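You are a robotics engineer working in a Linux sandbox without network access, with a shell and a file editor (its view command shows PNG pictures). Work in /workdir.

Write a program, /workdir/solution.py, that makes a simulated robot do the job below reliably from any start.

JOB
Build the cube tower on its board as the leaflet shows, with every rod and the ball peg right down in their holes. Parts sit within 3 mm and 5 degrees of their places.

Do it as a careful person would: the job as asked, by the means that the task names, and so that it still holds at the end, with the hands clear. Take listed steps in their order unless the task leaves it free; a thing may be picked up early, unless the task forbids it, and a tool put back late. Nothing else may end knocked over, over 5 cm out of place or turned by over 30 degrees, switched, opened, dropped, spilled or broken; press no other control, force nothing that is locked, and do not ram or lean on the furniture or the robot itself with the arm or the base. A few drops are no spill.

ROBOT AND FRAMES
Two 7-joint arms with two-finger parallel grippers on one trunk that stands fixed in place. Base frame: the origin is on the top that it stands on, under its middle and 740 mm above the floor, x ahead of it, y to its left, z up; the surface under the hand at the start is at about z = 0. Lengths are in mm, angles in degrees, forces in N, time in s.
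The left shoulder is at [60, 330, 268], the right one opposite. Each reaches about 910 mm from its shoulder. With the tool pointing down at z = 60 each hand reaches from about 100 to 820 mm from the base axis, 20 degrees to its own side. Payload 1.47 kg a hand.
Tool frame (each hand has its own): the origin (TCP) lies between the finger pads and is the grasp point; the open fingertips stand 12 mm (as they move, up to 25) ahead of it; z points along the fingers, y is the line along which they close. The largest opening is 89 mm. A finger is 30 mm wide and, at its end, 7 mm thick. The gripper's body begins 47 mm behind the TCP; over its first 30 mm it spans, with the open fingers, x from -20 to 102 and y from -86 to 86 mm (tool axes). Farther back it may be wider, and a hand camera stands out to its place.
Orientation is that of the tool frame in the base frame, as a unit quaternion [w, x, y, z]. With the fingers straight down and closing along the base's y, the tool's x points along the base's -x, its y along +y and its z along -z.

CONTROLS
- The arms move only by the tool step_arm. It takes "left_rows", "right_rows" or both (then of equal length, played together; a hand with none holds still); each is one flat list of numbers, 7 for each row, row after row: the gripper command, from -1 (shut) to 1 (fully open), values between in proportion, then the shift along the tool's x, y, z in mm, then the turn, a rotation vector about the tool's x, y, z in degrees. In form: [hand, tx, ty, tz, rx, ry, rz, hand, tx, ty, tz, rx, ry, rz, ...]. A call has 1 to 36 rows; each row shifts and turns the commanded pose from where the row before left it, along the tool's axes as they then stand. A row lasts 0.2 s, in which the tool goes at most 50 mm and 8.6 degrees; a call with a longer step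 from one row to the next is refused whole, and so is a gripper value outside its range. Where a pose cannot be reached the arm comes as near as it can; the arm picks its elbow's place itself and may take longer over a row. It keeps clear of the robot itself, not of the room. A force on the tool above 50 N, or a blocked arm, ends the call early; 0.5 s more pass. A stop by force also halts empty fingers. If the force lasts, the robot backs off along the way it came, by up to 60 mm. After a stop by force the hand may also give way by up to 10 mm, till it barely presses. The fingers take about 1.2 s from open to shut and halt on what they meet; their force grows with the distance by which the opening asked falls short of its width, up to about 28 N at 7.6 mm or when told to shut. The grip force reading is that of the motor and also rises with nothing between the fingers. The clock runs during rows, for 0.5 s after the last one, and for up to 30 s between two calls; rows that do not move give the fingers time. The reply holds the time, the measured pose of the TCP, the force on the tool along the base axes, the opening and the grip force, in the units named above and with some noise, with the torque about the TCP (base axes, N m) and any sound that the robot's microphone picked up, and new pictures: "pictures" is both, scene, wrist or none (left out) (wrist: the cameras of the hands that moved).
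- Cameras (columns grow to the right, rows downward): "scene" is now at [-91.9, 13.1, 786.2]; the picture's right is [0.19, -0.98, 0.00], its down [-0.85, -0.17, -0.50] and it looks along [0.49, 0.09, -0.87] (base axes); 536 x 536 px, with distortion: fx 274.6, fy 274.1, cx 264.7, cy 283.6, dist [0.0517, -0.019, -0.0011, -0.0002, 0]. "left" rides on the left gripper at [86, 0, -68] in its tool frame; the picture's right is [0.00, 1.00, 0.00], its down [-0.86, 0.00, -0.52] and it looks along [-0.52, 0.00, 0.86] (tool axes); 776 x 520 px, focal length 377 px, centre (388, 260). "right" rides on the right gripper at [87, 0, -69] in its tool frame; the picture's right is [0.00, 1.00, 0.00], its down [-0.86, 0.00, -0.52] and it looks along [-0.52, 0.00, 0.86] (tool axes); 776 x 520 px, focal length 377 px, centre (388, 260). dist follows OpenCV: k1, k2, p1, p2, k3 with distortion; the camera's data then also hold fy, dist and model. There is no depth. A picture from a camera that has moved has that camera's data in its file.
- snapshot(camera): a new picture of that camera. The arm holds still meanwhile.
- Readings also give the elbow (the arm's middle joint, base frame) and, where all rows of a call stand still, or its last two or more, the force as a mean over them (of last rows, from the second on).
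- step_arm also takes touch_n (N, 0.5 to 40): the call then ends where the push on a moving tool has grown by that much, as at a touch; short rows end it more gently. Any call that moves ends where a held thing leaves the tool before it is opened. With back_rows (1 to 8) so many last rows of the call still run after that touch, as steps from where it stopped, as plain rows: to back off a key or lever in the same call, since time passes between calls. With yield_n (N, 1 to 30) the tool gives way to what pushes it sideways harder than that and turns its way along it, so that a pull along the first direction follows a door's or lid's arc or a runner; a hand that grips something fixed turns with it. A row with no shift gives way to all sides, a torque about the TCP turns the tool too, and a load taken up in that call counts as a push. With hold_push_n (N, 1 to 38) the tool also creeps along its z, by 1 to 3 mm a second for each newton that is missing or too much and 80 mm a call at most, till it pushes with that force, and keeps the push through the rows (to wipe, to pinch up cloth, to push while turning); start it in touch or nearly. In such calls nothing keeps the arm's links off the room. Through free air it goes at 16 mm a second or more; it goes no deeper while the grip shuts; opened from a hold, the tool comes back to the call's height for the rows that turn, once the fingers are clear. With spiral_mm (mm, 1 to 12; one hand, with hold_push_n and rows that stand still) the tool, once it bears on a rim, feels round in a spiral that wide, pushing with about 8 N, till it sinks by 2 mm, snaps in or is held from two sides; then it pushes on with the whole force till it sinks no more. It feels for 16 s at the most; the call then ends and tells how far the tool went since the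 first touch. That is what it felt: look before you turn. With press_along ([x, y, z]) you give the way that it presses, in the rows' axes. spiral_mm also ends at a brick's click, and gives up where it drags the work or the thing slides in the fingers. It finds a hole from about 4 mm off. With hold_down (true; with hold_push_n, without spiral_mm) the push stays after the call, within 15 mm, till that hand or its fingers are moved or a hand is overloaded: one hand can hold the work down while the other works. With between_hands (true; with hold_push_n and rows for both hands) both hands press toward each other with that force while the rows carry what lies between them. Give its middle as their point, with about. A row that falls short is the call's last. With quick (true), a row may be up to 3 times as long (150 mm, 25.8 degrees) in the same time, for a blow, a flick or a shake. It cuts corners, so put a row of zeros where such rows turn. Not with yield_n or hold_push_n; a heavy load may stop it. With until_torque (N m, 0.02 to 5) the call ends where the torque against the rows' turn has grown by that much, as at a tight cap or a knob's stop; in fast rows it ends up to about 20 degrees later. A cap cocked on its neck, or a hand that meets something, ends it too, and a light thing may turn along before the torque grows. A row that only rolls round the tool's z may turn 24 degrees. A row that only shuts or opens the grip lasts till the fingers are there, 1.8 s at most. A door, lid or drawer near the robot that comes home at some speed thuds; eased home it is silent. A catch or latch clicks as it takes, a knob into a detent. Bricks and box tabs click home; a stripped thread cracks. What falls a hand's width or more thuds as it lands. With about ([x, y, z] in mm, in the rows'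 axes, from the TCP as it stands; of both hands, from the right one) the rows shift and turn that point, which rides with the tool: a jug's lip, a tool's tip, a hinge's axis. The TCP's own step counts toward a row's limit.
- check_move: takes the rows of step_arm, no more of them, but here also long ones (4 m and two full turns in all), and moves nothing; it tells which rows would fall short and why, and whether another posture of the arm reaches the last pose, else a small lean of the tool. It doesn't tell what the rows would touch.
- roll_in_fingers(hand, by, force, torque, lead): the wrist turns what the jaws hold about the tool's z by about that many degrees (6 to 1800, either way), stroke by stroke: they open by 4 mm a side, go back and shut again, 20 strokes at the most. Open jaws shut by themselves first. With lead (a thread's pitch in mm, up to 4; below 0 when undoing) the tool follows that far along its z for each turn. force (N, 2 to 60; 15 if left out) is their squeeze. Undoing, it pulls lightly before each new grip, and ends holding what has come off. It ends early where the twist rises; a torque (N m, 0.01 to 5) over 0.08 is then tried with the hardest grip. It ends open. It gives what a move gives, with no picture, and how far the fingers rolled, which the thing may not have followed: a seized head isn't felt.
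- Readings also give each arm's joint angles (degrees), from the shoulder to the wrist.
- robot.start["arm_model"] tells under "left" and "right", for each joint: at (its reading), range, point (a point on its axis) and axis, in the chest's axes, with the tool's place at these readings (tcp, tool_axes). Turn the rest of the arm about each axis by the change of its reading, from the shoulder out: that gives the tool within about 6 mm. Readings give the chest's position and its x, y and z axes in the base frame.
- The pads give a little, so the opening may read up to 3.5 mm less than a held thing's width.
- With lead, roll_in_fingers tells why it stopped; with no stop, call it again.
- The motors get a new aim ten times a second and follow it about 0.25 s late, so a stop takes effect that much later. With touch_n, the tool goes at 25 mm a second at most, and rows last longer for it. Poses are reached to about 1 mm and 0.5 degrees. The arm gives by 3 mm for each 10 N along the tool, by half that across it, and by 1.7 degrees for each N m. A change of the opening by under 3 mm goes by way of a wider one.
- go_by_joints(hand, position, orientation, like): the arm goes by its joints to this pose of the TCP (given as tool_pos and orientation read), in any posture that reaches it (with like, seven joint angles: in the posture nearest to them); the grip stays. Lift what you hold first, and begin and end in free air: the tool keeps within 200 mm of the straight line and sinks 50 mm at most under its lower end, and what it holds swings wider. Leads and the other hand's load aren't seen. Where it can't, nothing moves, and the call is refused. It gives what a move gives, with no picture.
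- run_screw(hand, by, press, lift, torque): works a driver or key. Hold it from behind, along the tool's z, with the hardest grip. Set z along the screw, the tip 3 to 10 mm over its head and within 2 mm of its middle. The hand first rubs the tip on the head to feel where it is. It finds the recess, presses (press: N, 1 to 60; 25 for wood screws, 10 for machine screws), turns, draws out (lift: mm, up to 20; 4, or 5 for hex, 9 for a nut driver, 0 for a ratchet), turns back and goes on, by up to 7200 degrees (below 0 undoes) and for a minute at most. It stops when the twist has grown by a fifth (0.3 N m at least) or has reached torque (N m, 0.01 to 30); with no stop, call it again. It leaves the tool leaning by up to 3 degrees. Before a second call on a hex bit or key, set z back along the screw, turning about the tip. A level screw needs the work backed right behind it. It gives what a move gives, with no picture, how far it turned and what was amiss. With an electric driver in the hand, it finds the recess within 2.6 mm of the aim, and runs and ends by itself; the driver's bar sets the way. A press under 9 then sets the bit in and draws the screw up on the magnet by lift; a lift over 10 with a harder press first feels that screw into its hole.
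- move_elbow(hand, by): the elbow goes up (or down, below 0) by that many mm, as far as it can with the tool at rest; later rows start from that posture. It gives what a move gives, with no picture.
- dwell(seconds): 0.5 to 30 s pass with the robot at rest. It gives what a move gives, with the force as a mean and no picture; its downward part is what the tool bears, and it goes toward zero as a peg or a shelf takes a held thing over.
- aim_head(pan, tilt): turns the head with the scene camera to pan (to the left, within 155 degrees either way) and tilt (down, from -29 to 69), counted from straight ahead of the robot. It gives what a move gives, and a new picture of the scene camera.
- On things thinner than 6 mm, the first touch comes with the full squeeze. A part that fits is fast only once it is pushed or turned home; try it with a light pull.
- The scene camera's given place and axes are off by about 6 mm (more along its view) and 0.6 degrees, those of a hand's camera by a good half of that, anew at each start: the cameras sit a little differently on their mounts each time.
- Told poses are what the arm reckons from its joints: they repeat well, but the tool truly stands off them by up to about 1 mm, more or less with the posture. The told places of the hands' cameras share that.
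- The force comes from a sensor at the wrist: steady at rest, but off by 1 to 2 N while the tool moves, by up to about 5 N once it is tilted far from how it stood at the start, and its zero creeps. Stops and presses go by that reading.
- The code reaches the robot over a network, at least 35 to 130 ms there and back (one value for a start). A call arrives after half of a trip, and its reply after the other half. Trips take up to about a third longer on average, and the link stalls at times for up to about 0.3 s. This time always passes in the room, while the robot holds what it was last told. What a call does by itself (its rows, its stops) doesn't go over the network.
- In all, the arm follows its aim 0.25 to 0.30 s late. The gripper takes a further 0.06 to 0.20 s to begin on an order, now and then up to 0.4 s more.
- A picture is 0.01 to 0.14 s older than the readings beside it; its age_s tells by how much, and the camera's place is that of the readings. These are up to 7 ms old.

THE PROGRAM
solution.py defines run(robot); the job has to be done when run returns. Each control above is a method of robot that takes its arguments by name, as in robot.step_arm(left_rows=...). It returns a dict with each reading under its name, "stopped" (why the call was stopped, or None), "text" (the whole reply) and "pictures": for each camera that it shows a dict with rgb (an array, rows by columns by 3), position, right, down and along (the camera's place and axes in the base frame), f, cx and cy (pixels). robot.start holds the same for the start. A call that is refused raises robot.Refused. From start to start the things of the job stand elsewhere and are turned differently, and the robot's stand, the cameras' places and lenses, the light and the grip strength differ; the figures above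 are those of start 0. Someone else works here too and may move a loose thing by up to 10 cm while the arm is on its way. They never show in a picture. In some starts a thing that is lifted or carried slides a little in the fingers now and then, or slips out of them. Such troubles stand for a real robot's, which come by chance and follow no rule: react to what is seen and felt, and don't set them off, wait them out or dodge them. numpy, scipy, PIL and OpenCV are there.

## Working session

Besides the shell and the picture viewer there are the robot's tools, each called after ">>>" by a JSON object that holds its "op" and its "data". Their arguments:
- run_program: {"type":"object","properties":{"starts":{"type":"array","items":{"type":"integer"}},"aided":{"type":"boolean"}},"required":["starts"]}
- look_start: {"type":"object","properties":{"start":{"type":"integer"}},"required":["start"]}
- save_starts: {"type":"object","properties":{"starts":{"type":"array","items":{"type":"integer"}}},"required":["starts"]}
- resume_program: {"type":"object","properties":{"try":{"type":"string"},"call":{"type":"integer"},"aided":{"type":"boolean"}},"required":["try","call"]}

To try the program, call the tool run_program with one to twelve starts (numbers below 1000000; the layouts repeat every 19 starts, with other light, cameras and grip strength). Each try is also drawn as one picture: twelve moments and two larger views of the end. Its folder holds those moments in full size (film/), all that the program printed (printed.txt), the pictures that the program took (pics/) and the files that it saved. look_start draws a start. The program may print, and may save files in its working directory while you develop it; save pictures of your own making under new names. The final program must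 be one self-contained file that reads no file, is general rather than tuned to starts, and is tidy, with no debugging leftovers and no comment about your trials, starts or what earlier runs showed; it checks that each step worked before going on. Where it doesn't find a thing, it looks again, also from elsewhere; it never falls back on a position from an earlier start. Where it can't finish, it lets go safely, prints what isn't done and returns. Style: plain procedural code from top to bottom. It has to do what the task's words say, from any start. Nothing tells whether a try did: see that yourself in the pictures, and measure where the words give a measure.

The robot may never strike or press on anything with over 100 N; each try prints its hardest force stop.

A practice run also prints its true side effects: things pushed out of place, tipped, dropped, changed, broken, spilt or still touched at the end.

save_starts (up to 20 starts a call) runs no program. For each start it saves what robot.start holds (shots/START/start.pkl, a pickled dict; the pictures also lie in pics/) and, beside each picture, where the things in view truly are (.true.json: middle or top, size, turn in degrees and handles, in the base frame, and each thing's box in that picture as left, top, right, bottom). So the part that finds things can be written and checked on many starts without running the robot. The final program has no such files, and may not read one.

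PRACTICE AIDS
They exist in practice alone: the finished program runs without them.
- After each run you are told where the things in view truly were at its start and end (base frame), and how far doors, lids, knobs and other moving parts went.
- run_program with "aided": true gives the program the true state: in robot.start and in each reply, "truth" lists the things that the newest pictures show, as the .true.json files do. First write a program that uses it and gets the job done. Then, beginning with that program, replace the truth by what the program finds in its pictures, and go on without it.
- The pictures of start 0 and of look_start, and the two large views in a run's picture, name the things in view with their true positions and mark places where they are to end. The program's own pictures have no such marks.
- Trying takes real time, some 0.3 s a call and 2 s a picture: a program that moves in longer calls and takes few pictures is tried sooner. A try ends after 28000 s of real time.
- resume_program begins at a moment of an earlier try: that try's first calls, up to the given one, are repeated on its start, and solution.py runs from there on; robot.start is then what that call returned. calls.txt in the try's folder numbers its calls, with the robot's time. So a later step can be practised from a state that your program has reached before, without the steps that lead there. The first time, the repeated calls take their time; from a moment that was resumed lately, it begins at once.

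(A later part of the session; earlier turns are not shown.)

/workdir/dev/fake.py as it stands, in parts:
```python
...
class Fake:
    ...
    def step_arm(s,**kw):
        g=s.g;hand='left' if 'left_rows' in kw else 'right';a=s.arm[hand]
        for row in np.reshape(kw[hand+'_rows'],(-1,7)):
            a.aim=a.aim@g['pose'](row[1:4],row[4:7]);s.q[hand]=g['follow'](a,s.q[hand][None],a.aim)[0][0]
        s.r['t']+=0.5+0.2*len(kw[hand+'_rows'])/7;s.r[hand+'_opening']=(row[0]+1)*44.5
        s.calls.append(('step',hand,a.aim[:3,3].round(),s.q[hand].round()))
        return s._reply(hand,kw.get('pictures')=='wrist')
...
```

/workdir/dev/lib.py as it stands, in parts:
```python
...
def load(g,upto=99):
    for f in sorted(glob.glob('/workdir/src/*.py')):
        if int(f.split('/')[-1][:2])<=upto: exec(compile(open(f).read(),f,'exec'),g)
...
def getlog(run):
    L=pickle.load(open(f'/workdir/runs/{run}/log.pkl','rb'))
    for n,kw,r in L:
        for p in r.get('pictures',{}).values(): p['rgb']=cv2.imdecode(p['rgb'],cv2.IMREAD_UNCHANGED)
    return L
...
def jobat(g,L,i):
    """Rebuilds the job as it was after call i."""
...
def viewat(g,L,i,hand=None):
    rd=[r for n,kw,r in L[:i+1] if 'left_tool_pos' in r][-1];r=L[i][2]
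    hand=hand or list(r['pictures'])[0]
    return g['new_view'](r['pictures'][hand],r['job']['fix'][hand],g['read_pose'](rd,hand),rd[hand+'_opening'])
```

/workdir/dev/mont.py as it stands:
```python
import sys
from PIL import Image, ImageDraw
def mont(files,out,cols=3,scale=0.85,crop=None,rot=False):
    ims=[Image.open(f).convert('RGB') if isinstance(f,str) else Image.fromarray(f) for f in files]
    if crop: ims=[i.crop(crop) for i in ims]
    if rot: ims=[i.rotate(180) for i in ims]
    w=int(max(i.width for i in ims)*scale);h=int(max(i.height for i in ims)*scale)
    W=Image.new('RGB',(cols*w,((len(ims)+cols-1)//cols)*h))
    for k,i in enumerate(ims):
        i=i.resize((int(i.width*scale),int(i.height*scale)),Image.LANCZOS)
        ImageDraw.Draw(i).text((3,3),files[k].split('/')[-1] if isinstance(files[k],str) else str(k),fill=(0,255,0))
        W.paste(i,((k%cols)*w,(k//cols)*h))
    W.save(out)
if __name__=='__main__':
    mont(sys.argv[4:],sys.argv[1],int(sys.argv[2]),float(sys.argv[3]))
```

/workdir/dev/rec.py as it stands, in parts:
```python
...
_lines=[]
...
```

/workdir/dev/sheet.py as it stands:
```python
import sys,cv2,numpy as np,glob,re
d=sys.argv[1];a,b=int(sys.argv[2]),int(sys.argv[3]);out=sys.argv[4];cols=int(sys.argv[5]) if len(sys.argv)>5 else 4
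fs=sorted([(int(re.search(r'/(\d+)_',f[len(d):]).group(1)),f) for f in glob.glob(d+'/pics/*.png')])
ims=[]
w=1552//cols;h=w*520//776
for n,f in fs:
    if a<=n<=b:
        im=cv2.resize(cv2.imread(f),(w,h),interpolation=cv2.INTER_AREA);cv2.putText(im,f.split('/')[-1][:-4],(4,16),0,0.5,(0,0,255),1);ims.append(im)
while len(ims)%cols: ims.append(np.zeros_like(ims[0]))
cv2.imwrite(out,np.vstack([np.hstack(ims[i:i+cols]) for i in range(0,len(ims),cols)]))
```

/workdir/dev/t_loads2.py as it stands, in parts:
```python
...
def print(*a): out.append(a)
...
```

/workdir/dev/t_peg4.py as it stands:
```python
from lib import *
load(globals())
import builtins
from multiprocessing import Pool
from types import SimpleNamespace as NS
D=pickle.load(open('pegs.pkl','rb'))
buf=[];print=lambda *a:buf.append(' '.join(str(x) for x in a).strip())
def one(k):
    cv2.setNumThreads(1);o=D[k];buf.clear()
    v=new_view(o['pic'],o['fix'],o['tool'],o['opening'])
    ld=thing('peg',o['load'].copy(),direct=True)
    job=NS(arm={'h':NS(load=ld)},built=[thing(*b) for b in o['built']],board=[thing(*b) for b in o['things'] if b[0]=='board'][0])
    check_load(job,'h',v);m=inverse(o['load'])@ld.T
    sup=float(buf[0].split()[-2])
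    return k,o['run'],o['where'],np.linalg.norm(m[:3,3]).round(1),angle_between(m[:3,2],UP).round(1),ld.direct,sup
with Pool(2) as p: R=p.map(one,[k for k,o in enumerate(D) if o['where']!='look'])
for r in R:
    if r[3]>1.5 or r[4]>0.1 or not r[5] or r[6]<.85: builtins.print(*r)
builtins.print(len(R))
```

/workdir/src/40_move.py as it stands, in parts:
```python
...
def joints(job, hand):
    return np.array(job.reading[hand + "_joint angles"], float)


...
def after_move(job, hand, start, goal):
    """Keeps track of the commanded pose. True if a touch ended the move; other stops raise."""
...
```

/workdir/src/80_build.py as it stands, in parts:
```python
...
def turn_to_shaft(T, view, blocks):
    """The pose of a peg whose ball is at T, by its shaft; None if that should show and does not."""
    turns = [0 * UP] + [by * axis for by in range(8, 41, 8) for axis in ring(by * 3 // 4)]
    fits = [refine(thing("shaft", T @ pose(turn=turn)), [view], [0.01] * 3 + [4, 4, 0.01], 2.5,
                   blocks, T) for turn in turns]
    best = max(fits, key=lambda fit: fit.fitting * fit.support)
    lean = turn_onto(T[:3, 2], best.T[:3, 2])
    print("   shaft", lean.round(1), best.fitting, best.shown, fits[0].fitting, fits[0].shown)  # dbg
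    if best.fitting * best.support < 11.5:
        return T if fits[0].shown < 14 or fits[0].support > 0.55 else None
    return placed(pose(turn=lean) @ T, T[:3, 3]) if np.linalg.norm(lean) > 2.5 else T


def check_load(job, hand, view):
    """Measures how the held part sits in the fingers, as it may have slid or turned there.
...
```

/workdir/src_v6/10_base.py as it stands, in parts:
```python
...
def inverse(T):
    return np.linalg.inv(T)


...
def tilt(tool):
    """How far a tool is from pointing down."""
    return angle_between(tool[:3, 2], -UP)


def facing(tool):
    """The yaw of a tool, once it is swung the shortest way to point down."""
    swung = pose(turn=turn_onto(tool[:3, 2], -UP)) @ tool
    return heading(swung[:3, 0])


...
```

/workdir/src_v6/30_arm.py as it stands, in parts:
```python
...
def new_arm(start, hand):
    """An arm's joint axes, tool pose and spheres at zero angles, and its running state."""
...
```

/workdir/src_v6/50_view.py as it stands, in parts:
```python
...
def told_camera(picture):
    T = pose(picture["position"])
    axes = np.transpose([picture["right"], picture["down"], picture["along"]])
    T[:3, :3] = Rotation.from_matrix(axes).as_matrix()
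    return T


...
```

View /workdir/v/a.png

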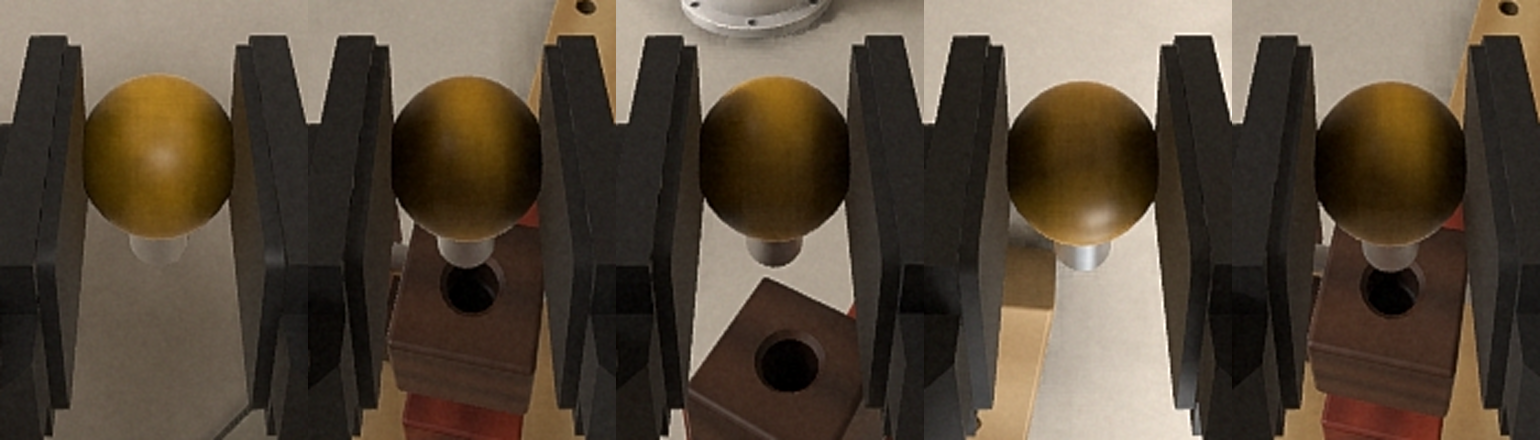

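```bash
cd /workdir; python3 - <<'E'
def sub(f,a,b):
    s=open(f).read();assert s.count(a)==1,(f,a,s.count(a));open(f,'w').write(s.replace(a,b))
sub('src/80_build.py','''    best = max(fits, key=lambda fit: fit.fitting * fit.support)
    lean =''','''    as_expected = fits[0].fitting >= max(6, 0.95 * fits[0].shown)
    best = fits[0] if as_expected else max(fits, key=lambda fit: fit.fitting * fit.support)
    lean =''')
E
cd dev; cat mk_pegs.py; python3 t_peg4.py; cat > t_peg5.py <<'E'
from lib import *
load(globals())
from types import SimpleNamespace as NS
L=getlog('027_start161')
for i,(n,kw,r) in enumerate(L):
    if n=='snapshot' and r['job']['load']['right']:
        job=jobat(globals(),L,i);job.arm['right'].load.direct=True
        print(i,r['where'][-3:]);check_load(job,'right',viewat(globals(),L,i))
E
python3 t_peg5.py
```

```text
from lib import *
load(globals())
import os
out=[]
for run in sorted(os.listdir('/workdir/runs')):
    if not os.path.exists(f'/workdir/runs/{run}/log.pkl') or int(run[:3])<12: continue
    L=pickle.load(open(f'/workdir/runs/{run}/log.pkl','rb'))
    for i,(n,kw,r) in enumerate(L):
        j=r.get('job')
        if n=='snapshot' and j and 'refused' not in r:
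            h=list(r['pictures'])[0]
            if h in j['load'] and j['load'][h] and j['load'][h][0]=='peg':
                rd=[r_ for _,_,r_ in L[:i+1] if 'left_tool_pos' in r_][-1]
                p=dict(r['pictures'][h]);p['rgb']=cv2.imdecode(p['rgb'],cv2.IMREAD_UNCHANGED)
                out.append(dict(run=run,i=i,where=r['where'][-2],pic=p,fix=j['fix'][h],tool=read_pose(rd,h),opening=rd[h+'_opening'],load=j['load'][h][1],built=j['built'],things=j['things']))
L=getlog('020_start155');job=jobat(globals(),L,359)
for k,w in ((420,'take'),(424,'put_in'),(433,'sits_right')):
    p=json.load(open('/workdir/runs/019_start155/pics/%s_right.json'%k));p['rgb']=cv2.imread('/workdir/runs/019_start155/pics/%s_right.png'%k)[:,:,::-1].copy()
    j=L[359][2]['job']
    out.append(dict(run='019_start155',i=k,where=w,pic=p,fix=j['fix']['right'],tool=told_camera(p)@inverse(job.arm['right'].mount),opening=23.1,load=j['load']['right'][1]@pose((0,0,0 if k==420 else -1.5)),built=j['built'],things=j['things']))
pickle.dump(out,open('pegs.pkl','wb'))
from collections import Counter
print(len(out),Counter(o['where'] for o in out))
0 013_start48 put_in 3.0 0.0 True 0.86
2 014_start115 put_in 0.2 9.0 True 1.0
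3 014_start116 put_in 1.8 0.0 True 1.0
17 015_start125 put_in 0.3 15.8 True 1.0
19 015_start125 put_in 0.1 17.2 True 1.0
21 015_start125 put_in 1.2 14.9 True 1.0
23 015_start125 put_in 0.8 14.8 True 1.0
28 015_start127 take 0.3 9.4 True 0.91
31 015_start127 put_in 0.4 16.9 True 1.0
33 015_start127 put_in 0.1 24.2 True 1.0
35 015_start127 put_in 0.1 17.1 True 1.0
39 015_start127 put_in 0.0 0.0 False 1.0
40 015_start127 put_in 0.0 0.0 False 1.0
41 015_start127 put_in 0.0 15.9 True 1.0
42 015_start127 put_in 0.0 0.0 False 1.0
46 015_start128 put_in 0.2 16.0 True 1.0
48 015_start129 take 1.7 0.0 True 1.0
54 015_start130 put_in 0.0 19.9 True 1.0
59 015_start131 put_in 0.1 13.7 True 1.0
61 015_start131 put_in 0.6 13.4 True 1.0
64 015_start132 put_in 0.0 2.6 True 1.0
78 017_start63 put_in 0.5 2.6 True 0.96
101 018_start140 take 0.8 2.8 True 1.0
102 018_start140 put_in 0.4 8.1 True 1.0
114 018_start144 take 0.1 10.2 True 1.0
117 020_start154 take 1.9 0.0 True 1.0
124 019_start155 put_in 5.4 24.9 True 1.0
125 019_start155 sits_right 5.4 0.0 True 1.0
120Traceback (most recent call last):
  File "/workdir/dev/t_peg5.py", line 7, in <module>
    job=jobat(globals(),L,i);job.arm['right'].load.direct=True
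  File "/workdir/dev/lib.py", line 42, in jobat
    job=NS(robot=None,reading=rd,things=[g['thing'](k,T.copy()) for k,T in st['things']],built=[g['thing'](k,T.copy()) for k,T in st['built']],unseen=[],failed=[],lost_at=None,given_up=0,busy=st.get('busy'),wall=st['wall'],arm={h:g['new_arm'](L[0][2],h) for h in g['HANDS']})
                                                                                                                                                                                                                                      ~~~~~~~~~~~~^^^^^^^^^^^
  File "/workdir/src/30_arm.py", line 19, in new_arm
    arm.mount = inverse(arm.aim) @ told_camera(start["pictures"][hand])
                                               ~~~~~~~~~~~~~~~~~^^^^^^
KeyError: 'left'
```

```bash
cd /workdir/dev; python3 t_peg4.py > /tmp/new.txt; sed 's#^load(globals())#[exec(open(f).read(),globals()) for f in sorted(glob.glob("/workdir/src_v6/*.py"))]#' t_peg4.py > /tmp/t_old.py; PYTHONPATH=. python3 /tmp/t_old.py > /tmp/old.txt; diff /tmp/old.txt /tmp/new.txt; sed -i "s#^L=getlog('027_start161')#L=getlog('027_start161');R=getlog('018_start142')[0][2];L[0]=('start',{},R)#" t_peg5.py; python3 t_peg5.py
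```

```text
0a1,29
> 0 013_start48 put_in 3.0 0.0 True 0.86
> 2 014_start115 put_in 0.2 9.0 True 1.0
> 3 014_start116 put_in 1.8 0.0 True 1.0
> 17 015_start125 put_in 0.3 15.8 True 1.0
> 19 015_start125 put_in 0.1 17.2 True 1.0
> 21 015_start125 put_in 1.2 14.9 True 1.0
> 23 015_start125 put_in 0.8 14.8 True 1.0
> 28 015_start127 take 0.3 9.4 True 0.91
> 31 015_start127 put_in 0.4 16.9 True 1.0
> 33 015_start127 put_in 0.1 24.2 True 1.0
> 35 015_start127 put_in 0.1 17.1 True 1.0
> 39 015_start127 put_in 0.0 0.0 False 1.0
> 40 015_start127 put_in 0.0 0.0 False 1.0
> 41 015_start127 put_in 0.0 15.9 True 1.0
> 42 015_start127 put_in 0.0 0.0 False 1.0
> 46 015_start128 put_in 0.2 16.0 True 1.0
> 48 015_start129 take 1.7 0.0 True 1.0
> 54 015_start130 put_in 0.0 19.9 True 1.0
> 59 015_start131 put_in 0.1 13.7 True 1.0
> 61 015_start131 put_in 0.6 13.4 True 1.0
> 64 015_start132 put_in 0.0 2.6 True 1.0
> 78 017_start63 put_in 0.5 2.6 True 0.96
> 101 018_start140 take 0.8 2.8 True 1.0
> 102 018_start140 put_in 0.4 8.1 True 1.0
> 114 018_start144 take 0.1 10.2 True 1.0
> 117 020_start154 take 1.9 0.0 True 1.0
> 124 019_start155 put_in 5.4 24.9 True 1.0
> 125 019_start155 sits_right 5.4 0.0 True 1.0
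> 120
18 ['fetch', 'take', 'hand_view']
   load [ 1.6 -0.4 -1. ] [ 0. -0.  0.] 1.0 5
   shaft [4.3 0.2 5.3] 24 26 22 26
39 ['fetch', 'take', 'hand_view']
   load [ 1.4 -0.5 -0.6] [ 0. -0. -0.] 1.0 5
   shaft [ -2.1  -4.5 -15.7] 7 14 6 8
43 ['fill', 'put_in', 'hand_view']
   load [ 0.3 -0.1  0.6] [-0.  0. -0.] 1.0 5
   shaft [-0.8 -0.4  0. ] 7 7 7 7
46 ['fill', 'put_in', 'hand_view']
   load [ 0.4 -0.1  0. ] [0. 0. 0.] 1.0 5
   shaft [-17.7  15.4  -0.1] 12 20 3 20
70 ['fetch', 'take', 'hand_view']
   load [ 0.9  0.6 -0.6] [-0. -0. -0.] 1.0 5
   shaft [ 0.4  1.3 -1.4] 8 8 8 8
72 ['fill', 'put_in', 'hand_view']
   load [0.3 0.1 0.1] [-0.  0. -0.] 1.0 5
   shaft [-0.7 -0.3 -0. ] 7 7 7 7
75 ['put_in', 'sits_right', 'hand_view']
   load [-0.2  0.   0.2] [-0.  0. -0.] 0.89 5
   shaft [-11.9 -20.3  -0.1] 5 7 0 0Traceback (most recent call last):
  File "/tmp/t_old.py", line 1, in <module>
    from lib import *
  File "/workdir/dev/lib.py", line 1, in <module>
    import glob,pickle,json,sys,numpy as np,cv2
ModuleNotFoundError: No module named 'cv2'
```

```bash
cd /workdir/dev; cp /tmp/t_old.py t_old.py; python3 t_old.py > /tmp/old.txt; diff /tmp/old.txt /tmp/new.txt && echo same; cd ../runs/026_start160; cat printed.txt; awk '{printf "%s:%s:%s ", $1,$2,$4}' calls.txt | cut -c1-100; ls pics | grep png | tr '\n' ' '
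```

```text
same
Trying again: the fingers met something on their way to the red link
The tower is built.
1:3.6:go_by_joints 2:9.4:go_by_joints 3:9.4:snapshot 4:12.3:go_by_joints 5:12.4:snapshot 6:15.3:go_b
000_left.png 000_right.png 000_scene.png 004_left.png 006_left.png 009_left.png 011_left.png 012_scene.png 014_left.png 017_left.png 019_left.png 022_left.png 024_left.png 028_right.png 031_right.png 033_right.png 036_right.png 038_right.png 040_right.png 043_right.png 045_right.png 050_left.png 058_left.png 060_left.png 066_left.png 070_left.png 075_right.png 082_right.png 085_right.png 088_right.png 092_right.png 095_left.png 102_left.png 104_left.png 108_left.png 112_left.png 115_right.png 122_right.png 124_right.png 130_right.png 134_right.png 137_left.png 144_left.png 146_left.png 150_left.png 153_left.png 155_left.png 162_left.png 166_left.png 170_left.png 173_left.png 175_left.png 182_left.png 184_left.png 187_left.png 191_left.png 193_left.png 200_left.png 204_left.png 207_left.png 209_left.png 213_left.png 216_left.png 219_right.png 226_right.png 228_right.png 231_right.png 234_right.png 237_right.png 243_right.png 245_right.png 249_right.png 252_right.png 255_right.png 261_right.png 265_right.png 268_right.png 271_right.png 278_left.png 284_left.png 287_left.png 291_left.png 294_left.png 298_left.png 304_left.png 308_left.png 311_left.png 314_left.png 317_left.png 324_left.png 328_left.png 331_left.png 334_left.png 337_right.png 344_right.png 346_right.png 348_right.png 351_right.png 358_right.png 361_right.png 364_right.png 367_right.png 370_right.png 377_right.png 379_right.png 382_right.png 385_right.png 389_left.png 396_left.png 399_left.png 402_left.png 405_left.png 408_left.png 415_left.png 417_left.png 420_left.png 423_left.png 424_left.png 
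```

```bash
cd /workdir/runs/026_start160; python3 /workdir/dev/sheet.py . 250 346 /workdir/v/a.png 5; awk '$1>=236 && $1<=300 {printf "%s:%s:%s ", $1,$2,$4}' calls.txt
```

```text
236:343.8:snapshot 237:346.4:go_by_joints 238:348.0:step_arm 239:350.5:step_arm 240:353.2:go_by_joints 241:357.7:step_arm 242:357.8:snapshot 243:358.9:step_arm 244:362.0:step_arm 245:363.4:step_arm 246:364.9:step_arm 247:366.4:step_arm 248:366.5:snapshot 249:368.2:step_arm 250:370.0:go_by_joints 251:370.1:snapshot 252:371.4:step_arm 253:374.1:step_arm 254:374.2:snapshot 255:375.8:step_arm 256:377.7:step_arm 257:377.8:snapshot 258:379.5:step_arm 259:381.6:go_by_joints 260:383.0:step_arm 261:383.1:snapshot 262:384.2:step_arm 263:387.3:step_arm 264:388.9:step_arm 265:390.4:step_arm 266:391.8:step_arm 267:391.9:snapshot 268:393.9:step_arm 269:395.3:go_by_joints 270:395.4:snapshot 271:396.5:step_arm 272:399.2:step_arm 273:399.4:snapshot 274:400.9:step_arm 275:402.7:step_arm 276:402.8:snapshot 277:405.4:go_by_joints 278:406.7:step_arm 279:406.8:snapshot 280:407.9:step_arm 281:410.9:step_arm 282:412.6:step_arm 283:414.1:step_arm 284:415.5:step_arm 285:415.6:snapshot 286:417.8:step_arm 287:419.4:go_by_joints 288:420.4:step_arm 289:420.5:snapshot 290:421.7:step_arm 291:424.3:step_arm 292:424.4:snapshot 293:426.2:step_arm 294:428.0:step_arm 295:428.1:snapshot 296:430.6:go_by_joints 297:432.7:go_by_joints 298:432.8:snapshot 299:433.9:step_arm 300:436.5:step_arm 
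```

View /workdir/v/a.png

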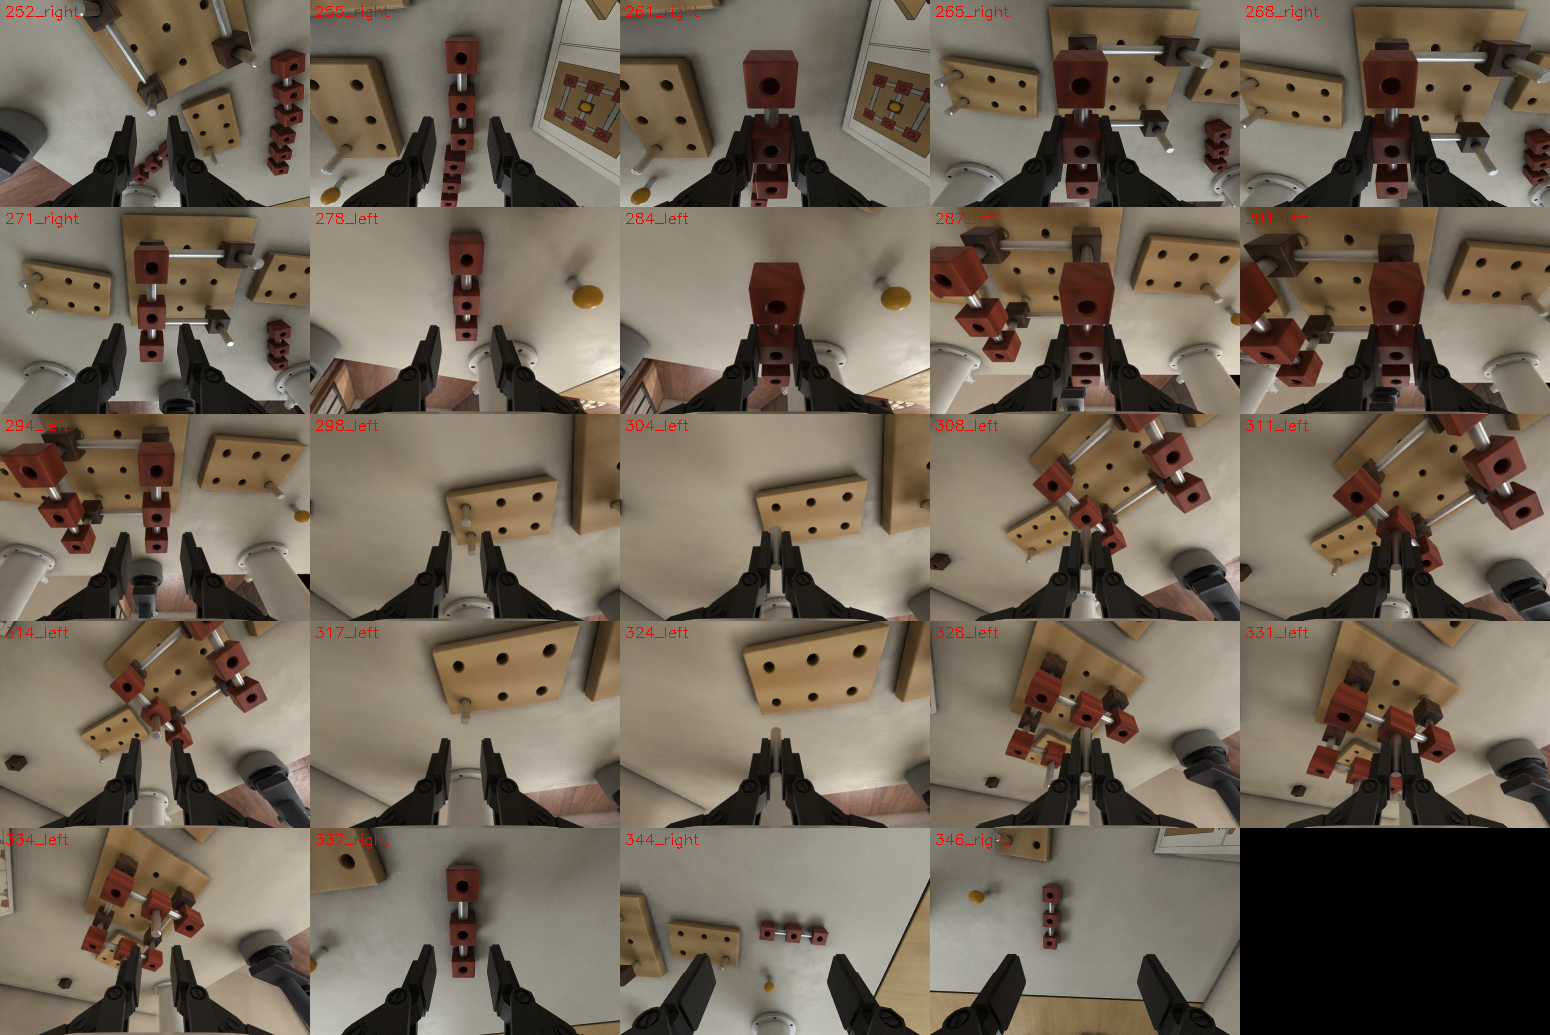

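```bash
cd /workdir/dev; python3 - <<'E'
from lib import *
load(globals())
R=getlog('018_start142')[0][2];m=new_arm(R,'right').mount
for n in (337,351,358):
    p=json.load(open(f'/workdir/runs/026_start160/pics/{n}_right.json'));T=told_camera(p)@inverse(m);print(n,T[:3,3].round(1),round(facing(T)),round(tilt(T)))
E
awk '$1>=303 && $1<=325 {printf "%s:%s:%s ", $1,$2,$4}' ../runs/026_start160/calls.txt
```

```text
337 [ 432.9 -303.5   86. ] 78 0
351 [ 370.8 -347.    86.5] -92 0
358 [ 371.4 -347.1   86.5] -93 0
303:441.8:go_by_joints 304:441.9:snapshot 305:444.9:go_by_joints 306:444.9:snapshot 307:449.8:go_by_joints 308:449.9:snapshot 309:454.7:step_arm 310:456.1:go_by_joints 311:456.2:snapshot 312:457.3:step_arm 313:460.4:step_arm 314:462.0:step_arm 315:463.4:step_arm 316:464.9:step_arm 317:465.0:snapshot 318:466.7:step_arm 319:470.1:go_by_joints 320:470.2:snapshot 321:471.4:step_arm 322:474.1:step_arm 323:474.2:snapshot 324:475.9:step_arm 325:477.8:step_arm 
```

```bash
cd /workdir/dev; cat build.py; cat > drop.py <<'E'

# ======== dev fault injection (practice only)
def print(*a):
    _lines.append(' '.join(str(x) for x in a))
_swing=swing
_st={}
def swing(job,hand,posture):
    arm=job.arm[hand]
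    if not _st:
        rng=_st['rng']=np.random.default_rng(int(abs(job.robot.start['pictures']['scene']['position'][0])*1000))
        _st['plan']={int(rng.integers(4,10)),int(rng.integers(10,14)),int(rng.integers(14,17)),17}
    n=len(job.built)
    if arm.load is not None and n in _st['plan'] and 'put_in' in [f.name for f in _tb.extract_stack()]:
        _st['plan'].remove(n)
        share=_st['rng'].uniform(0.45,1.0)
        q=joints(job,hand)
        _swing(job,hand,q+share*(posture-q))
        print('DROP',n,arm.load.kind,round(share,2),arm.aim[:3,3].round(),job.reading['t'],'call',len(job.robot.log))
        job.robot.step_arm(**{hand+'_rows':[(arm.load.width+12)/44.5-1,0,0,0,0,0,0]*2})
        job.reading=job.robot.step_arm(**{hand+'_rows':[-1,0,0,0,0,0,0]*2})
        after_move(job,hand,arm.aim,arm.aim)
    _swing(job,hand,posture)
_run2=run
def run(robot):
    try: _run2(robot)
    finally: _bi.print(sum(l.startswith('DROP') for l in _lines),'drops,',sum(l.startswith('Trying') for l in _lines),'retries;',[l for l in _lines if l.startswith(('Not','The t','real'))])
E
cat rec.py drop.py > recdrop.py; python3 lint.py | tail -3; python3 build.py recdrop.py
```

```text
import sys
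from lib import source
s=source()
if not sys.argv[1:]: s=''.join(l for l in s.splitlines(True) if not l.rstrip().endswith('# dbg'))
for f in sys.argv[1:]: s+='\n'+open('/workdir/dev/'+f).read()
compile(s,'s','exec')
open('/workdir/solution.py','w').write(s.rstrip('\n')+'\n')
shadows check_load {'x'}
shadows set_down {'x', 'y'}
2141 lines
```

>>> {"op": "run_program", "data": {"starts": [133,135,137,139,141,143,145,147,149,151], "aided": true}}

```text
start 133: the program ran to its end; ended at 846 s after 524 calls; force stops 0; side effects: none; picture: runs/028_start133/film.png
truly, at the start (base frame, mm): silver rod middle [290.0, 278.0, 32.0], turned -95.0 degrees; silver rod middle [286.0, 234.0, 32.0], turned -95.0 degrees; silver rod middle [282.0, 190.0, 32.0], turned -95.0 degrees; silver rod middle [334.0, 274.0, 32.0], turned -95.0 degrees; brown two-cube link middle [224.0, 240.0, 14.0], turned 90.0 degrees; silver rod middle [330.0, 230.0, 32.0], turned -95.0 degrees; silver rod middle [326.0, 186.0, 32.0], turned -95.0 degrees; silver rod middle [256.0, -121.0, 32.0], turned -94.0 degrees; silver rod middle [253.0, -164.0, 32.0], turned -94.0 degrees; red three-cube link middle [489.0, -64.0, 14.0], turned -76.0 degrees; red three-cube link middle [488.0, -213.0, 14.0], turned 121.0 degrees; silver rod middle [249.0, -208.0, 32.0], turned -94.0 degrees; silver rod middle [300.0, -124.0, 32.0], turned -94.0 degrees; red three-cube link middle [427.0, 214.0, 14.0], turned -91.0 degrees; silver rod middle [296.0, -168.0, 32.0], turned -94.0 degrees; brown cube middle [321.0, 371.0, 14.0], turned -44.0 degrees
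truly, at the end (base frame, mm): silver rod middle [335.0, 20.0, 195.0], turned -120.0 degrees; silver rod middle [285.0, -30.0, 87.0], turned -140.0 degrees; silver rod middle [285.0, -30.0, 33.0], turned -123.0 degrees; brown two-cube link middle [385.0, 20.0, 60.0], turned 90.0 degrees; brown two-cube link middle [285.0, 20.0, 60.0], turned 90.0 degrees; silver rod middle [285.0, 70.0, 87.0], turned -67.0 degrees; silver rod middle [385.0, 70.0, 87.0], turned -80.0 degrees; red three-cube link middle [335.0, 70.0, 114.0], turned 180.0 degrees; red three-cube link middle [335.0, 20.0, 168.0], turned 90.0 degrees; red three-cube link middle [335.0, -30.0, 114.0], turned 0.0 degrees; brown cube middle [335.0, 19.0, 222.0], turned -180.0 degrees; yellow ball peg middle [336.0, 19.0, 245.0], turned 45.0 degrees; rod rack middle [308.0, 232.0, 10.0], turned -95.0 degrees; rod rack middle [275.0, -166.0, 10.0], turned -94.0 degrees
4 drops, 7 retries; ['The tower is built.', 'real 1216 s, cpu 107 s, calls 525']

start 135: the program ran to its end; ended at 1764 s after 841 calls; force stops 0; side effects: none; picture: runs/028_start135/film.png
truly, at the start (base frame, mm): silver rod middle [214.0, 166.0, 32.0], turned -122.0 degrees; silver rod middle [191.0, 128.0, 32.0], turned -122.0 degrees; silver rod middle [168.0, 91.0, 32.0], turned -122.0 degrees; silver rod middle [251.0, 143.0, 32.0], turned -122.0 degrees; brown two-cube link middle [358.0, 188.0, 14.0], turned 106.0 degrees; brown two-cube link middle [444.0, 192.0, 14.0], turned -77.0 degrees; silver rod middle [228.0, 105.0, 32.0], turned -122.0 degrees; silver rod middle [205.0, 68.0, 32.0], turned -122.0 degrees; silver rod middle [200.0, -241.0, 32.0], turned -69.0 degrees; silver rod middle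 [216.0, -282.0, 32.0], turned -69.0 degrees; red three-cube link middle [358.0, -304.0, 14.0], turned -80.0 degrees; red three-cube link middle [446.0, -281.0, 14.0], turned -65.0 degrees; silver rod middle [232.0, -323.0, 32.0], turned -69.0 degrees; silver rod middle [241.0, -225.0, 32.0], turned -69.0 degrees; red three-cube link middle [448.0, -106.0, 14.0], turned -138.0 degrees; silver rod middle [257.0, -266.0, 32.0], turned -69.0 degrees
truly, at the end (base frame, mm): silver rod middle [246.0, -129.0, 25.0], turned -13.0 degrees; silver rod middle [235.0, -130.0, 87.0], turned -120.0 degrees; silver rod middle [235.0, -130.0, 33.0], turned -121.0 degrees; brown two-cube link middle [335.0, -80.0, 60.0], turned 90.0 degrees; brown two-cube link middle [235.0, -80.0, 60.0], turned -90.0 degrees; silver rod middle [335.0, -130.0, 33.0], turned -120.0 degrees; red three-cube link middle [285.0, -80.0, 168.0], turned 90.0 degrees; red three-cube link middle [285.0, -130.0, 114.0], turned 0.0 degrees; red three-cube link middle [285.0, -30.0, 114.0], turned 180.0 degrees; brown cube middle [376.0, 318.0, 14.0], turned 121.0 degrees; yellow ball peg middle [273.0, -307.0, 29.0], turned -69.0 degrees; rod rack middle [237.0, -274.0, 10.0], turned -69.0 degrees; rod rack middle [209.0, 117.0, 10.0], turned -122.0 degrees
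3 drops, 38 retries; ['Not done: still to put in: rod, cube, ball peg', 'real 2597 s, cpu 522 s, calls 842']

start 137: the program ran to its end; ended at 1405 s after 824 calls; force stops 0; side effects: tw ball on the floor; picture: runs/028_start137/film.png
truly, at the start (base frame, mm): silver rod middle [313.0, 144.0, 32.0], turned -94.0 degrees; silver rod middle [310.0, 100.0, 32.0], turned -94.0 degrees; silver rod middle [307.0, 57.0, 32.0], turned -94.0 degrees; silver rod middle [357.0, 141.0, 32.0], turned -94.0 degrees; brown two-cube link middle [281.0, 321.0, 14.0], turned -19.0 degrees; brown two-cube link middle [473.0, 76.0, 14.0], turned 22.0 degrees; silver rod middle [354.0, 97.0, 32.0], turned -94.0 degrees; silver rod middle [351.0, 53.0, 32.0], turned -94.0 degrees; red three-cube link middle [540.0, -408.0, 14.0], turned 176.0 degrees; red three-cube link middle [488.0, -290.0, 14.0], turned -151.0 degrees; silver rod middle [345.0, -236.0, 32.0], turned -111.0 degrees; red three-cube link middle [497.0, -169.0, 14.0], turned -51.0 degrees; silver rod middle [329.0, -277.0, 32.0], turned -111.0 degrees; brown cube middle [383.0, 350.0, 14.0], turned 136.0 degrees; yellow ball peg middle [313.0, -318.0, 29.0], turned -111.0 degrees; tower board middle [335.0, -80.0, 10.0], turned -90.0 degrees
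truly, at the end (base frame, mm): brown two-cube link middle [285.0, -80.0, 60.0], turned 90.0 degrees; brown two-cube link middle [385.0, -80.0, 60.0], turned -90.0 degrees; red three-cube link middle [335.0, -130.0, 114.0], turned 180.0 degrees; red three-cube link middle [338.0, -81.0, 168.0], turned -90.0 degrees; silver rod middle [285.0, -130.0, 33.0], turned -80.0 degrees; red three-cube link middle [335.0, -30.0, 114.0], turned 0.0 degrees; brown cube middle [347.0, -81.0, 221.0], turned -2.0 degrees; yellow ball peg middle [-203.0, 190.0, -731.0], turned 108.0 degrees; rod rack middle [310.0, -269.0, 10.0], turned -111.0 degrees; rod rack middle [332.0, 99.0, 10.0], turned -94.0 degrees
4 drops, 19 retries; ['Not done: still to put in: ball peg', 'real 1958 s, cpu 168 s, calls 825']

start 139: the program ran to its end; ended at 679 s after 397 calls; force stops 0; side effects: none; picture: runs/028_start139/film.png
truly, at the start (base frame, mm): brown two-cube link middle [82.0, 196.0, 14.0], turned -161.0 degrees; brown two-cube link middle [485.0, 172.0, 14.0], turned 43.0 degrees; silver rod middle [203.0, -296.0, 32.0], turned -67.0 degrees; red three-cube link middle [395.0, -376.0, 14.0], turned 93.0 degrees; red three-cube link middle [489.0, -485.0, 14.0], turned -124.0 degrees; red three-cube link middle [434.0, -85.0, 14.0], turned 81.0 degrees; silver rod middle [260.0, -320.0, 32.0], turned -67.0 degrees; brown cube middle [288.0, 238.0, 14.0], turned -76.0 degrees; rod rack middle [240.0, -328.0, 10.0], turned -67.0 degrees; leaflet middle [593.0, -138.0, 133.0], turned -90.0 degrees; tower board middle [285.0, -130.0, 10.0], turned -90.0 degrees; rod rack middle [128.0, -10.0, 10.0], turned -93.0 degrees
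truly, at the end (base frame, mm): silver rod middle [234.0, -180.0, 87.0], turned -61.0 degrees; silver rod middle [234.0, -180.0, 33.0], turned -100.0 degrees; brown two-cube link middle [234.0, -130.0, 60.0], turned 90.0 degrees; brown two-cube link middle [334.0, -130.0, 60.0], turned -90.0 degrees; silver rod middle [334.0, -180.0, 33.0], turned -140.0 degrees; silver rod middle [220.0, -337.0, 32.0], turned -67.0 degrees; red three-cube link middle [284.0, -180.0, 114.0], turned 180.0 degrees; red three-cube link middle [489.0, -485.0, 14.0], turned -124.0 degrees; silver rod middle [237.0, -378.0, 32.0], turned -67.0 degrees; silver rod middle [234.0, -80.0, 33.0], turned -60.0 degrees; red three-cube link middle [285.0, -80.0, 114.0], turned 0.0 degrees; silver rod middle [283.0, 73.0, 5.0], turned -139.0 degrees; brown cube middle [288.0, 238.0, 14.0], turned -76.0 degrees; yellow ball peg middle [211.0, -455.0, 21.0], turned -20.0 degrees; rod rack middle [240.0, -328.0, 10.0], turned -67.0 degrees
2 drops, 23 retries; ['Not done: still to put in: rod, rod, red link, rod, cube, ball peg', 'real 997 s, cpu 113 s, calls 398']

start 141: the program ran to its end; ended at 1262 s after 755 calls; force stops 0; side effects: tw ball on the floor; picture: runs/028_start141/film.png
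truly, at the start (base frame, mm): silver rod middle [298.0, 254.0, 32.0], turned -100.0 degrees; silver rod middle [291.0, 211.0, 32.0], turned -100.0 degrees; silver rod middle [284.0, 168.0, 32.0], turned -100.0 degrees; silver rod middle [342.0, 247.0, 32.0], turned -100.0 degrees; brown two-cube link middle [412.0, 350.0, 14.0], turned 23.0 degrees; brown two-cube link middle [461.0, 269.0, 14.0], turned 10.0 degrees; silver rod middle [334.0, 204.0, 32.0], turned -100.0 degrees; silver rod middle [327.0, 160.0, 32.0], turned -100.0 degrees; silver rod middle [315.0, -128.0, 32.0], turned -95.0 degrees; silver rod middle [312.0, -172.0, 32.0], turned -95.0 degrees; red three-cube link middle [186.0, -204.0, 14.0], turned 23.0 degrees; red three-cube link middle [433.0, -306.0, 14.0], turned 79.0 degrees; silver rod middle [308.0, -216.0, 32.0], turned -95.0 degrees; silver rod middle [359.0, -132.0, 32.0], turned -95.0 degrees; red three-cube link middle [462.0, -161.0, 14.0], turned 86.0 degrees; silver rod middle [356.0, -176.0, 32.0], turned -95.0 degrees
truly, at the end (base frame, mm): silver rod middle [383.0, -30.0, 33.0], turned -101.0 degrees; silver rod middle [283.0, -31.0, 87.0], turned -139.0 degrees; brown two-cube link middle [283.0, 19.0, 60.0], turned -90.0 degrees; brown two-cube link middle [383.0, 20.0, 60.0], turned -90.0 degrees; red three-cube link middle [333.0, 70.0, 114.0], turned 0.0 degrees; red three-cube link middle [334.0, -30.0, 114.0], turned 0.0 degrees; silver rod middle [283.0, -31.0, 33.0], turned -59.0 degrees; red three-cube link middle [334.0, 19.0, 168.0], turned -90.0 degrees; brown cube middle [334.0, 19.0, 222.0], turned -180.0 degrees; yellow ball peg middle [-243.0, -853.0, -731.0], turned 47.0 degrees; rod rack middle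 [334.0, -174.0, 10.0], turned -95.0 degrees; rod rack middle [310.0, 202.0, 10.0], turned -100.0 degrees
4 drops, 19 retries; ['Not done: still to put in: ball peg', 'real 1743 s, cpu 152 s, calls 756']

start 143: the program ran to its end; ended at 1555 s after 773 calls; force stops 0; side effects: none; picture: runs/028_start143/film.png
truly, at the start (base frame, mm): silver rod middle [304.0, 186.0, 32.0], turned -92.0 degrees; silver rod middle [302.0, 142.0, 32.0], turned -92.0 degrees; silver rod middle [300.0, 98.0, 32.0], turned -92.0 degrees; silver rod middle [348.0, 184.0, 32.0], turned -92.0 degrees; brown two-cube link middle [437.0, 123.0, 14.0], turned -103.0 degrees; brown two-cube link middle [510.0, 65.0, 14.0], turned -81.0 degrees; silver rod middle [346.0, 140.0, 32.0], turned -92.0 degrees; silver rod middle [344.0, 96.0, 32.0], turned -92.0 degrees; red three-cube link middle [472.0, -324.0, 14.0], turned 15.0 degrees; red three-cube link middle [348.0, -454.0, 14.0], turned -2.0 degrees; red three-cube link middle [463.0, -233.0, 14.0], turned 32.0 degrees; silver rod middle [277.0, -290.0, 32.0], turned -77.0 degrees; brown cube middle [310.0, 308.0, 14.0], turned 100.0 degrees; yellow ball peg middle [287.0, -333.0, 29.0], turned -77.0 degrees; rod rack middle [324.0, 141.0, 10.0], turned -92.0 degrees; tower board middle [335.0, -80.0, 10.0], turned -90.0 degrees
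truly, at the end (base frame, mm): silver rod middle [311.0, -121.0, 25.0], turned -167.0 degrees; silver rod middle [285.0, -130.0, 33.0], turned -100.0 degrees; brown two-cube link middle [285.0, -80.0, 60.0], turned -90.0 degrees; brown two-cube link middle [385.0, -80.0, 60.0], turned -90.0 degrees; red three-cube link middle [335.0, -130.0, 114.0], turned 0.0 degrees; red three-cube link middle [335.0, -80.0, 168.0], turned 90.0 degrees; silver rod middle [285.0, -130.0, 87.0], turned -60.0 degrees; red three-cube link middle [335.0, -30.0, 114.0], turned 0.0 degrees; brown cube middle [310.0, 308.0, 14.0], turned 100.0 degrees; yellow ball peg middle [287.0, -333.0, 29.0], turned -77.0 degrees; rod rack middle [324.0, 141.0, 10.0], turned -92.0 degrees; rod rack middle [256.0, -295.0, 10.0], turned -77.0 degrees
2 drops, 26 retries; ['Not done: still to put in: rod, cube, ball peg', 'real 2290 s, cpu 403 s, calls 774']

start 145: the program ran to its end; ended at 890 s after 525 calls; force stops 0; side effects: none; picture: runs/028_start145/film.png
truly, at the start (base frame, mm): silver rod middle [231.0, 203.0, 32.0], turned -68.0 degrees; silver rod middle [272.0, 219.0, 32.0], turned -68.0 degrees; brown two-cube link middle [376.0, 170.0, 14.0], turned -78.0 degrees; brown two-cube link middle [553.0, 310.0, 14.0], turned 30.0 degrees; silver rod middle [288.0, 178.0, 32.0], turned -68.0 degrees; silver rod middle [304.0, 137.0, 32.0], turned -68.0 degrees; red three-cube link middle [318.0, -427.0, 14.0], turned 171.0 degrees; red three-cube link middle [419.0, -311.0, 14.0], turned -164.0 degrees; silver rod middle [296.0, -211.0, 32.0], turned -86.0 degrees; red three-cube link middle [502.0, 12.0, 14.0], turned -80.0 degrees; silver rod middle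 [299.0, -255.0, 32.0], turned -86.0 degrees; brown cube middle [297.0, 333.0, 14.0], turned -101.0 degrees; yellow ball peg middle [302.0, -299.0, 29.0], turned -86.0 degrees; tower board middle [335.0, -80.0, 10.0], turned -90.0 degrees; rod rack middle [267.0, 170.0, 10.0], turned -68.0 degrees; rod rack middle [277.0, -256.0, 10.0], turned -86.0 degrees
truly, at the end (base frame, mm): silver rod middle [385.0, -30.0, 87.0], turned -60.0 degrees; silver rod middle [335.0, -80.0, 195.0], turned 177.0 degrees; brown two-cube link middle [385.0, -80.0, 60.0], turned -90.0 degrees; brown two-cube link middle [285.0, -80.0, 60.0], turned -90.0 degrees; silver rod middle [285.0, -130.0, 33.0], turned -81.0 degrees; red three-cube link middle [335.0, -80.0, 168.0], turned -90.0 degrees; red three-cube link middle [335.0, -130.0, 114.0], turned 0.0 degrees; silver rod middle [285.0, -30.0, 87.0], turned -80.0 degrees; red three-cube link middle [335.0, -30.0, 114.0], turned 0.0 degrees; brown cube middle [335.0, -80.0, 222.0], turned 180.0 degrees; yellow ball peg middle [335.0, -80.0, 245.0], turned -55.0 degrees; rod rack middle [267.0, 169.0, 10.0], turned -68.0 degrees; rod rack middle [277.0, -256.0, 10.0], turned -86.0 degrees
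4 drops, 9 retries; ['The tower is built.', 'real 1312 s, cpu 133 s, calls 526']

start 147: the program ran to its end; ended at 1734 s after 899 calls; force stops 0; side effects: none; picture: runs/028_start147/film.png
truly, at the start (base frame, mm): silver rod middle [314.0, 159.0, 32.0], turned -100.0 degrees; silver rod middle [306.0, 116.0, 32.0], turned -100.0 degrees; silver rod middle [298.0, 72.0, 32.0], turned -100.0 degrees; silver rod middle [357.0, 151.0, 32.0], turned -100.0 degrees; brown two-cube link middle [461.0, 93.0, 14.0], turned 114.0 degrees; brown two-cube link middle [163.0, 259.0, 14.0], turned -86.0 degrees; silver rod middle [349.0, 108.0, 32.0], turned -100.0 degrees; silver rod middle [342.0, 65.0, 32.0], turned -100.0 degrees; silver rod middle [334.0, -228.0, 32.0], turned -77.0 degrees; silver rod middle [344.0, -271.0, 32.0], turned -77.0 degrees; red three-cube link middle [497.0, -151.0, 14.0], turned 117.0 degrees; red three-cube link middle [527.0, -388.0, 14.0], turned 28.0 degrees; silver rod middle [353.0, -314.0, 32.0], turned -77.0 degrees; silver rod middle [377.0, -218.0, 32.0], turned -77.0 degrees; red three-cube link middle [133.0, -183.0, 14.0], turned -103.0 degrees; silver rod middle [387.0, -261.0, 32.0], turned -77.0 degrees
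truly, at the end (base frame, mm): silver rod middle [468.0, 32.0, 23.0], turned -168.0 degrees; silver rod middle [363.0, 37.0, 5.0], turned 172.0 degrees; silver rod middle [285.0, -130.0, 33.0], turned -118.0 degrees; silver rod middle [343.0, -39.0, 141.0], turned 95.0 degrees; brown two-cube link middle [388.0, -80.0, 60.0], turned 90.0 degrees; brown two-cube link middle [325.0, -68.0, 49.0], turned -42.0 degrees; silver rod middle [255.0, -420.0, 5.0], turned 65.0 degrees; red three-cube link middle [342.0, -38.0, 114.0], turned -175.0 degrees; red three-cube link middle [467.0, 2.0, 26.0], turned 173.0 degrees; silver rod middle [420.0, -30.0, 47.0], turned -176.0 degrees; red three-cube link middle [419.0, -61.0, 50.0], turned 180.0 degrees; silver rod middle [391.0, -32.0, 87.0], turned -28.0 degrees; brown cube middle [508.0, 229.0, 14.0], turned 41.0 degrees; yellow ball peg middle [268.0, -238.0, 21.0], turned 103.0 degrees; rod rack middle [327.0, 111.0, 10.0], turned -100.0 degrees; rod rack middle [365.0, -266.0, 10.0], turned -77.0 degrees
3 drops, 28 retries; ['Not done: still to put in: rod, cube, ball peg', 'real 2551 s, cpu 410 s, calls 900']

start 149: the program ran to its end; ended at 932 s after 545 calls; force stops 0; side effects: none; picture: runs/028_start149/film.png
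truly, at the start (base frame, mm): silver rod middle [228.0, 116.0, 32.0], turned -115.0 degrees; silver rod middle [268.0, 98.0, 32.0], turned -115.0 degrees; brown two-cube link middle [382.0, 98.0, 14.0], turned -172.0 degrees; brown two-cube link middle [589.0, 165.0, 14.0], turned -129.0 degrees; silver rod middle [250.0, 58.0, 32.0], turned -115.0 degrees; silver rod middle [186.0, -295.0, 32.0], turned -69.0 degrees; silver rod middle [202.0, -336.0, 32.0], turned -69.0 degrees; red three-cube link middle [521.0, -235.0, 14.0], turned -104.0 degrees; red three-cube link middle [468.0, -474.0, 14.0], turned 68.0 degrees; silver rod middle [218.0, -377.0, 32.0], turned -69.0 degrees; silver rod middle [227.0, -279.0, 32.0], turned -69.0 degrees; red three-cube link middle [468.0, -81.0, 14.0], turned -106.0 degrees; silver rod middle [243.0, -320.0, 32.0], turned -69.0 degrees; brown cube middle [482.0, 159.0, 14.0], turned -142.0 degrees; yellow ball peg middle [347.0, -337.0, 21.0], turned 120.0 degrees; rod rack middle [230.0, 67.0, 10.0], turned -115.0 degrees
truly, at the end (base frame, mm): silver rod middle [337.0, -130.0, 195.0], turned -120.0 degrees; silver rod middle [287.0, -180.0, 33.0], turned -99.0 degrees; brown two-cube link middle [286.0, -130.0, 60.0], turned -89.0 degrees; brown two-cube link middle [387.0, -130.0, 60.0], turned 91.0 degrees; red three-cube link middle [337.0, -180.0, 114.0], turned -179.0 degrees; red three-cube link middle [337.0, -130.0, 168.0], turned 91.0 degrees; red three-cube link middle [336.0, -80.0, 114.0], turned -180.0 degrees; brown cube middle [337.0, -130.0, 222.0], turned -89.0 degrees; yellow ball peg middle [337.0, -130.0, 245.0], turned -162.0 degrees; rod rack middle [228.0, 66.0, 10.0], turned -115.0 degrees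; rod rack middle [223.0, -328.0, 10.0], turned -69.0 degrees
4 drops, 9 retries; ['The tower is built.', 'real 1356 s, cpu 144 s, calls 546']

start 151: the program ran to its end; ended at 873 s after 524 calls; force stops 0; side effects: none; picture: runs/028_start151/film.png
truly, at the start (base frame, mm): silver rod middle [193.0, 244.0, 32.0], turned -60.0 degrees; silver rod middle [215.0, 206.0, 32.0], turned -60.0 degrees; silver rod middle [237.0, 168.0, 32.0], turned -60.0 degrees; silver rod middle [232.0, 266.0, 32.0], turned -60.0 degrees; brown two-cube link middle [420.0, 98.0, 14.0], turned 87.0 degrees; brown two-cube link middle [446.0, 257.0, 14.0], turned 175.0 degrees; silver rod middle [253.0, 228.0, 32.0], turned -60.0 degrees; silver rod middle [275.0, 190.0, 32.0], turned -60.0 degrees; silver rod middle [225.0, -258.0, 32.0], turned -62.0 degrees; silver rod middle [246.0, -297.0, 32.0], turned -62.0 degrees; red three-cube link middle [412.0, -228.0, 14.0], turned -108.0 degrees; red three-cube link middle [495.0, -355.0, 14.0], turned -14.0 degrees; silver rod middle [267.0, -336.0, 32.0], turned -62.0 degrees; silver rod middle [263.0, -237.0, 32.0], turned -62.0 degrees; red three-cube link middle [428.0, -62.0, 14.0], turned 103.0 degrees; silver rod middle [284.0, -276.0, 32.0], turned -62.0 degrees
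truly, at the end (base frame, mm): brown two-cube link middle [335.0, -30.0, 60.0], turned 90.0 degrees; brown two-cube link middle [235.0, -30.0, 60.0], turned 90.0 degrees; silver rod middle [235.0, -80.0, 33.0], turned -21.0 degrees; silver rod middle [235.0, -80.0, 87.0], turned 30.0 degrees; red three-cube link middle [285.0, 20.0, 114.0], turned -180.0 degrees; red three-cube link middle [285.0, -80.0, 114.0], turned 0.0 degrees; silver rod middle [335.0, -80.0, 33.0], turned -41.0 degrees; red three-cube link middle [285.0, -30.0, 168.0], turned -90.0 degrees; brown cube middle [285.0, -30.0, 222.0], turned 180.0 degrees; yellow ball peg middle [285.0, -30.0, 245.0], turned -178.0 degrees; rod rack middle [266.0, -286.0, 10.0], turned -62.0 degrees; rod rack middle [235.0, 218.0, 10.0], turned -60.0 degrees
4 drops, 9 retries; ['The tower is built.', 'real 1334 s, cpu 131 s, calls 525']
```

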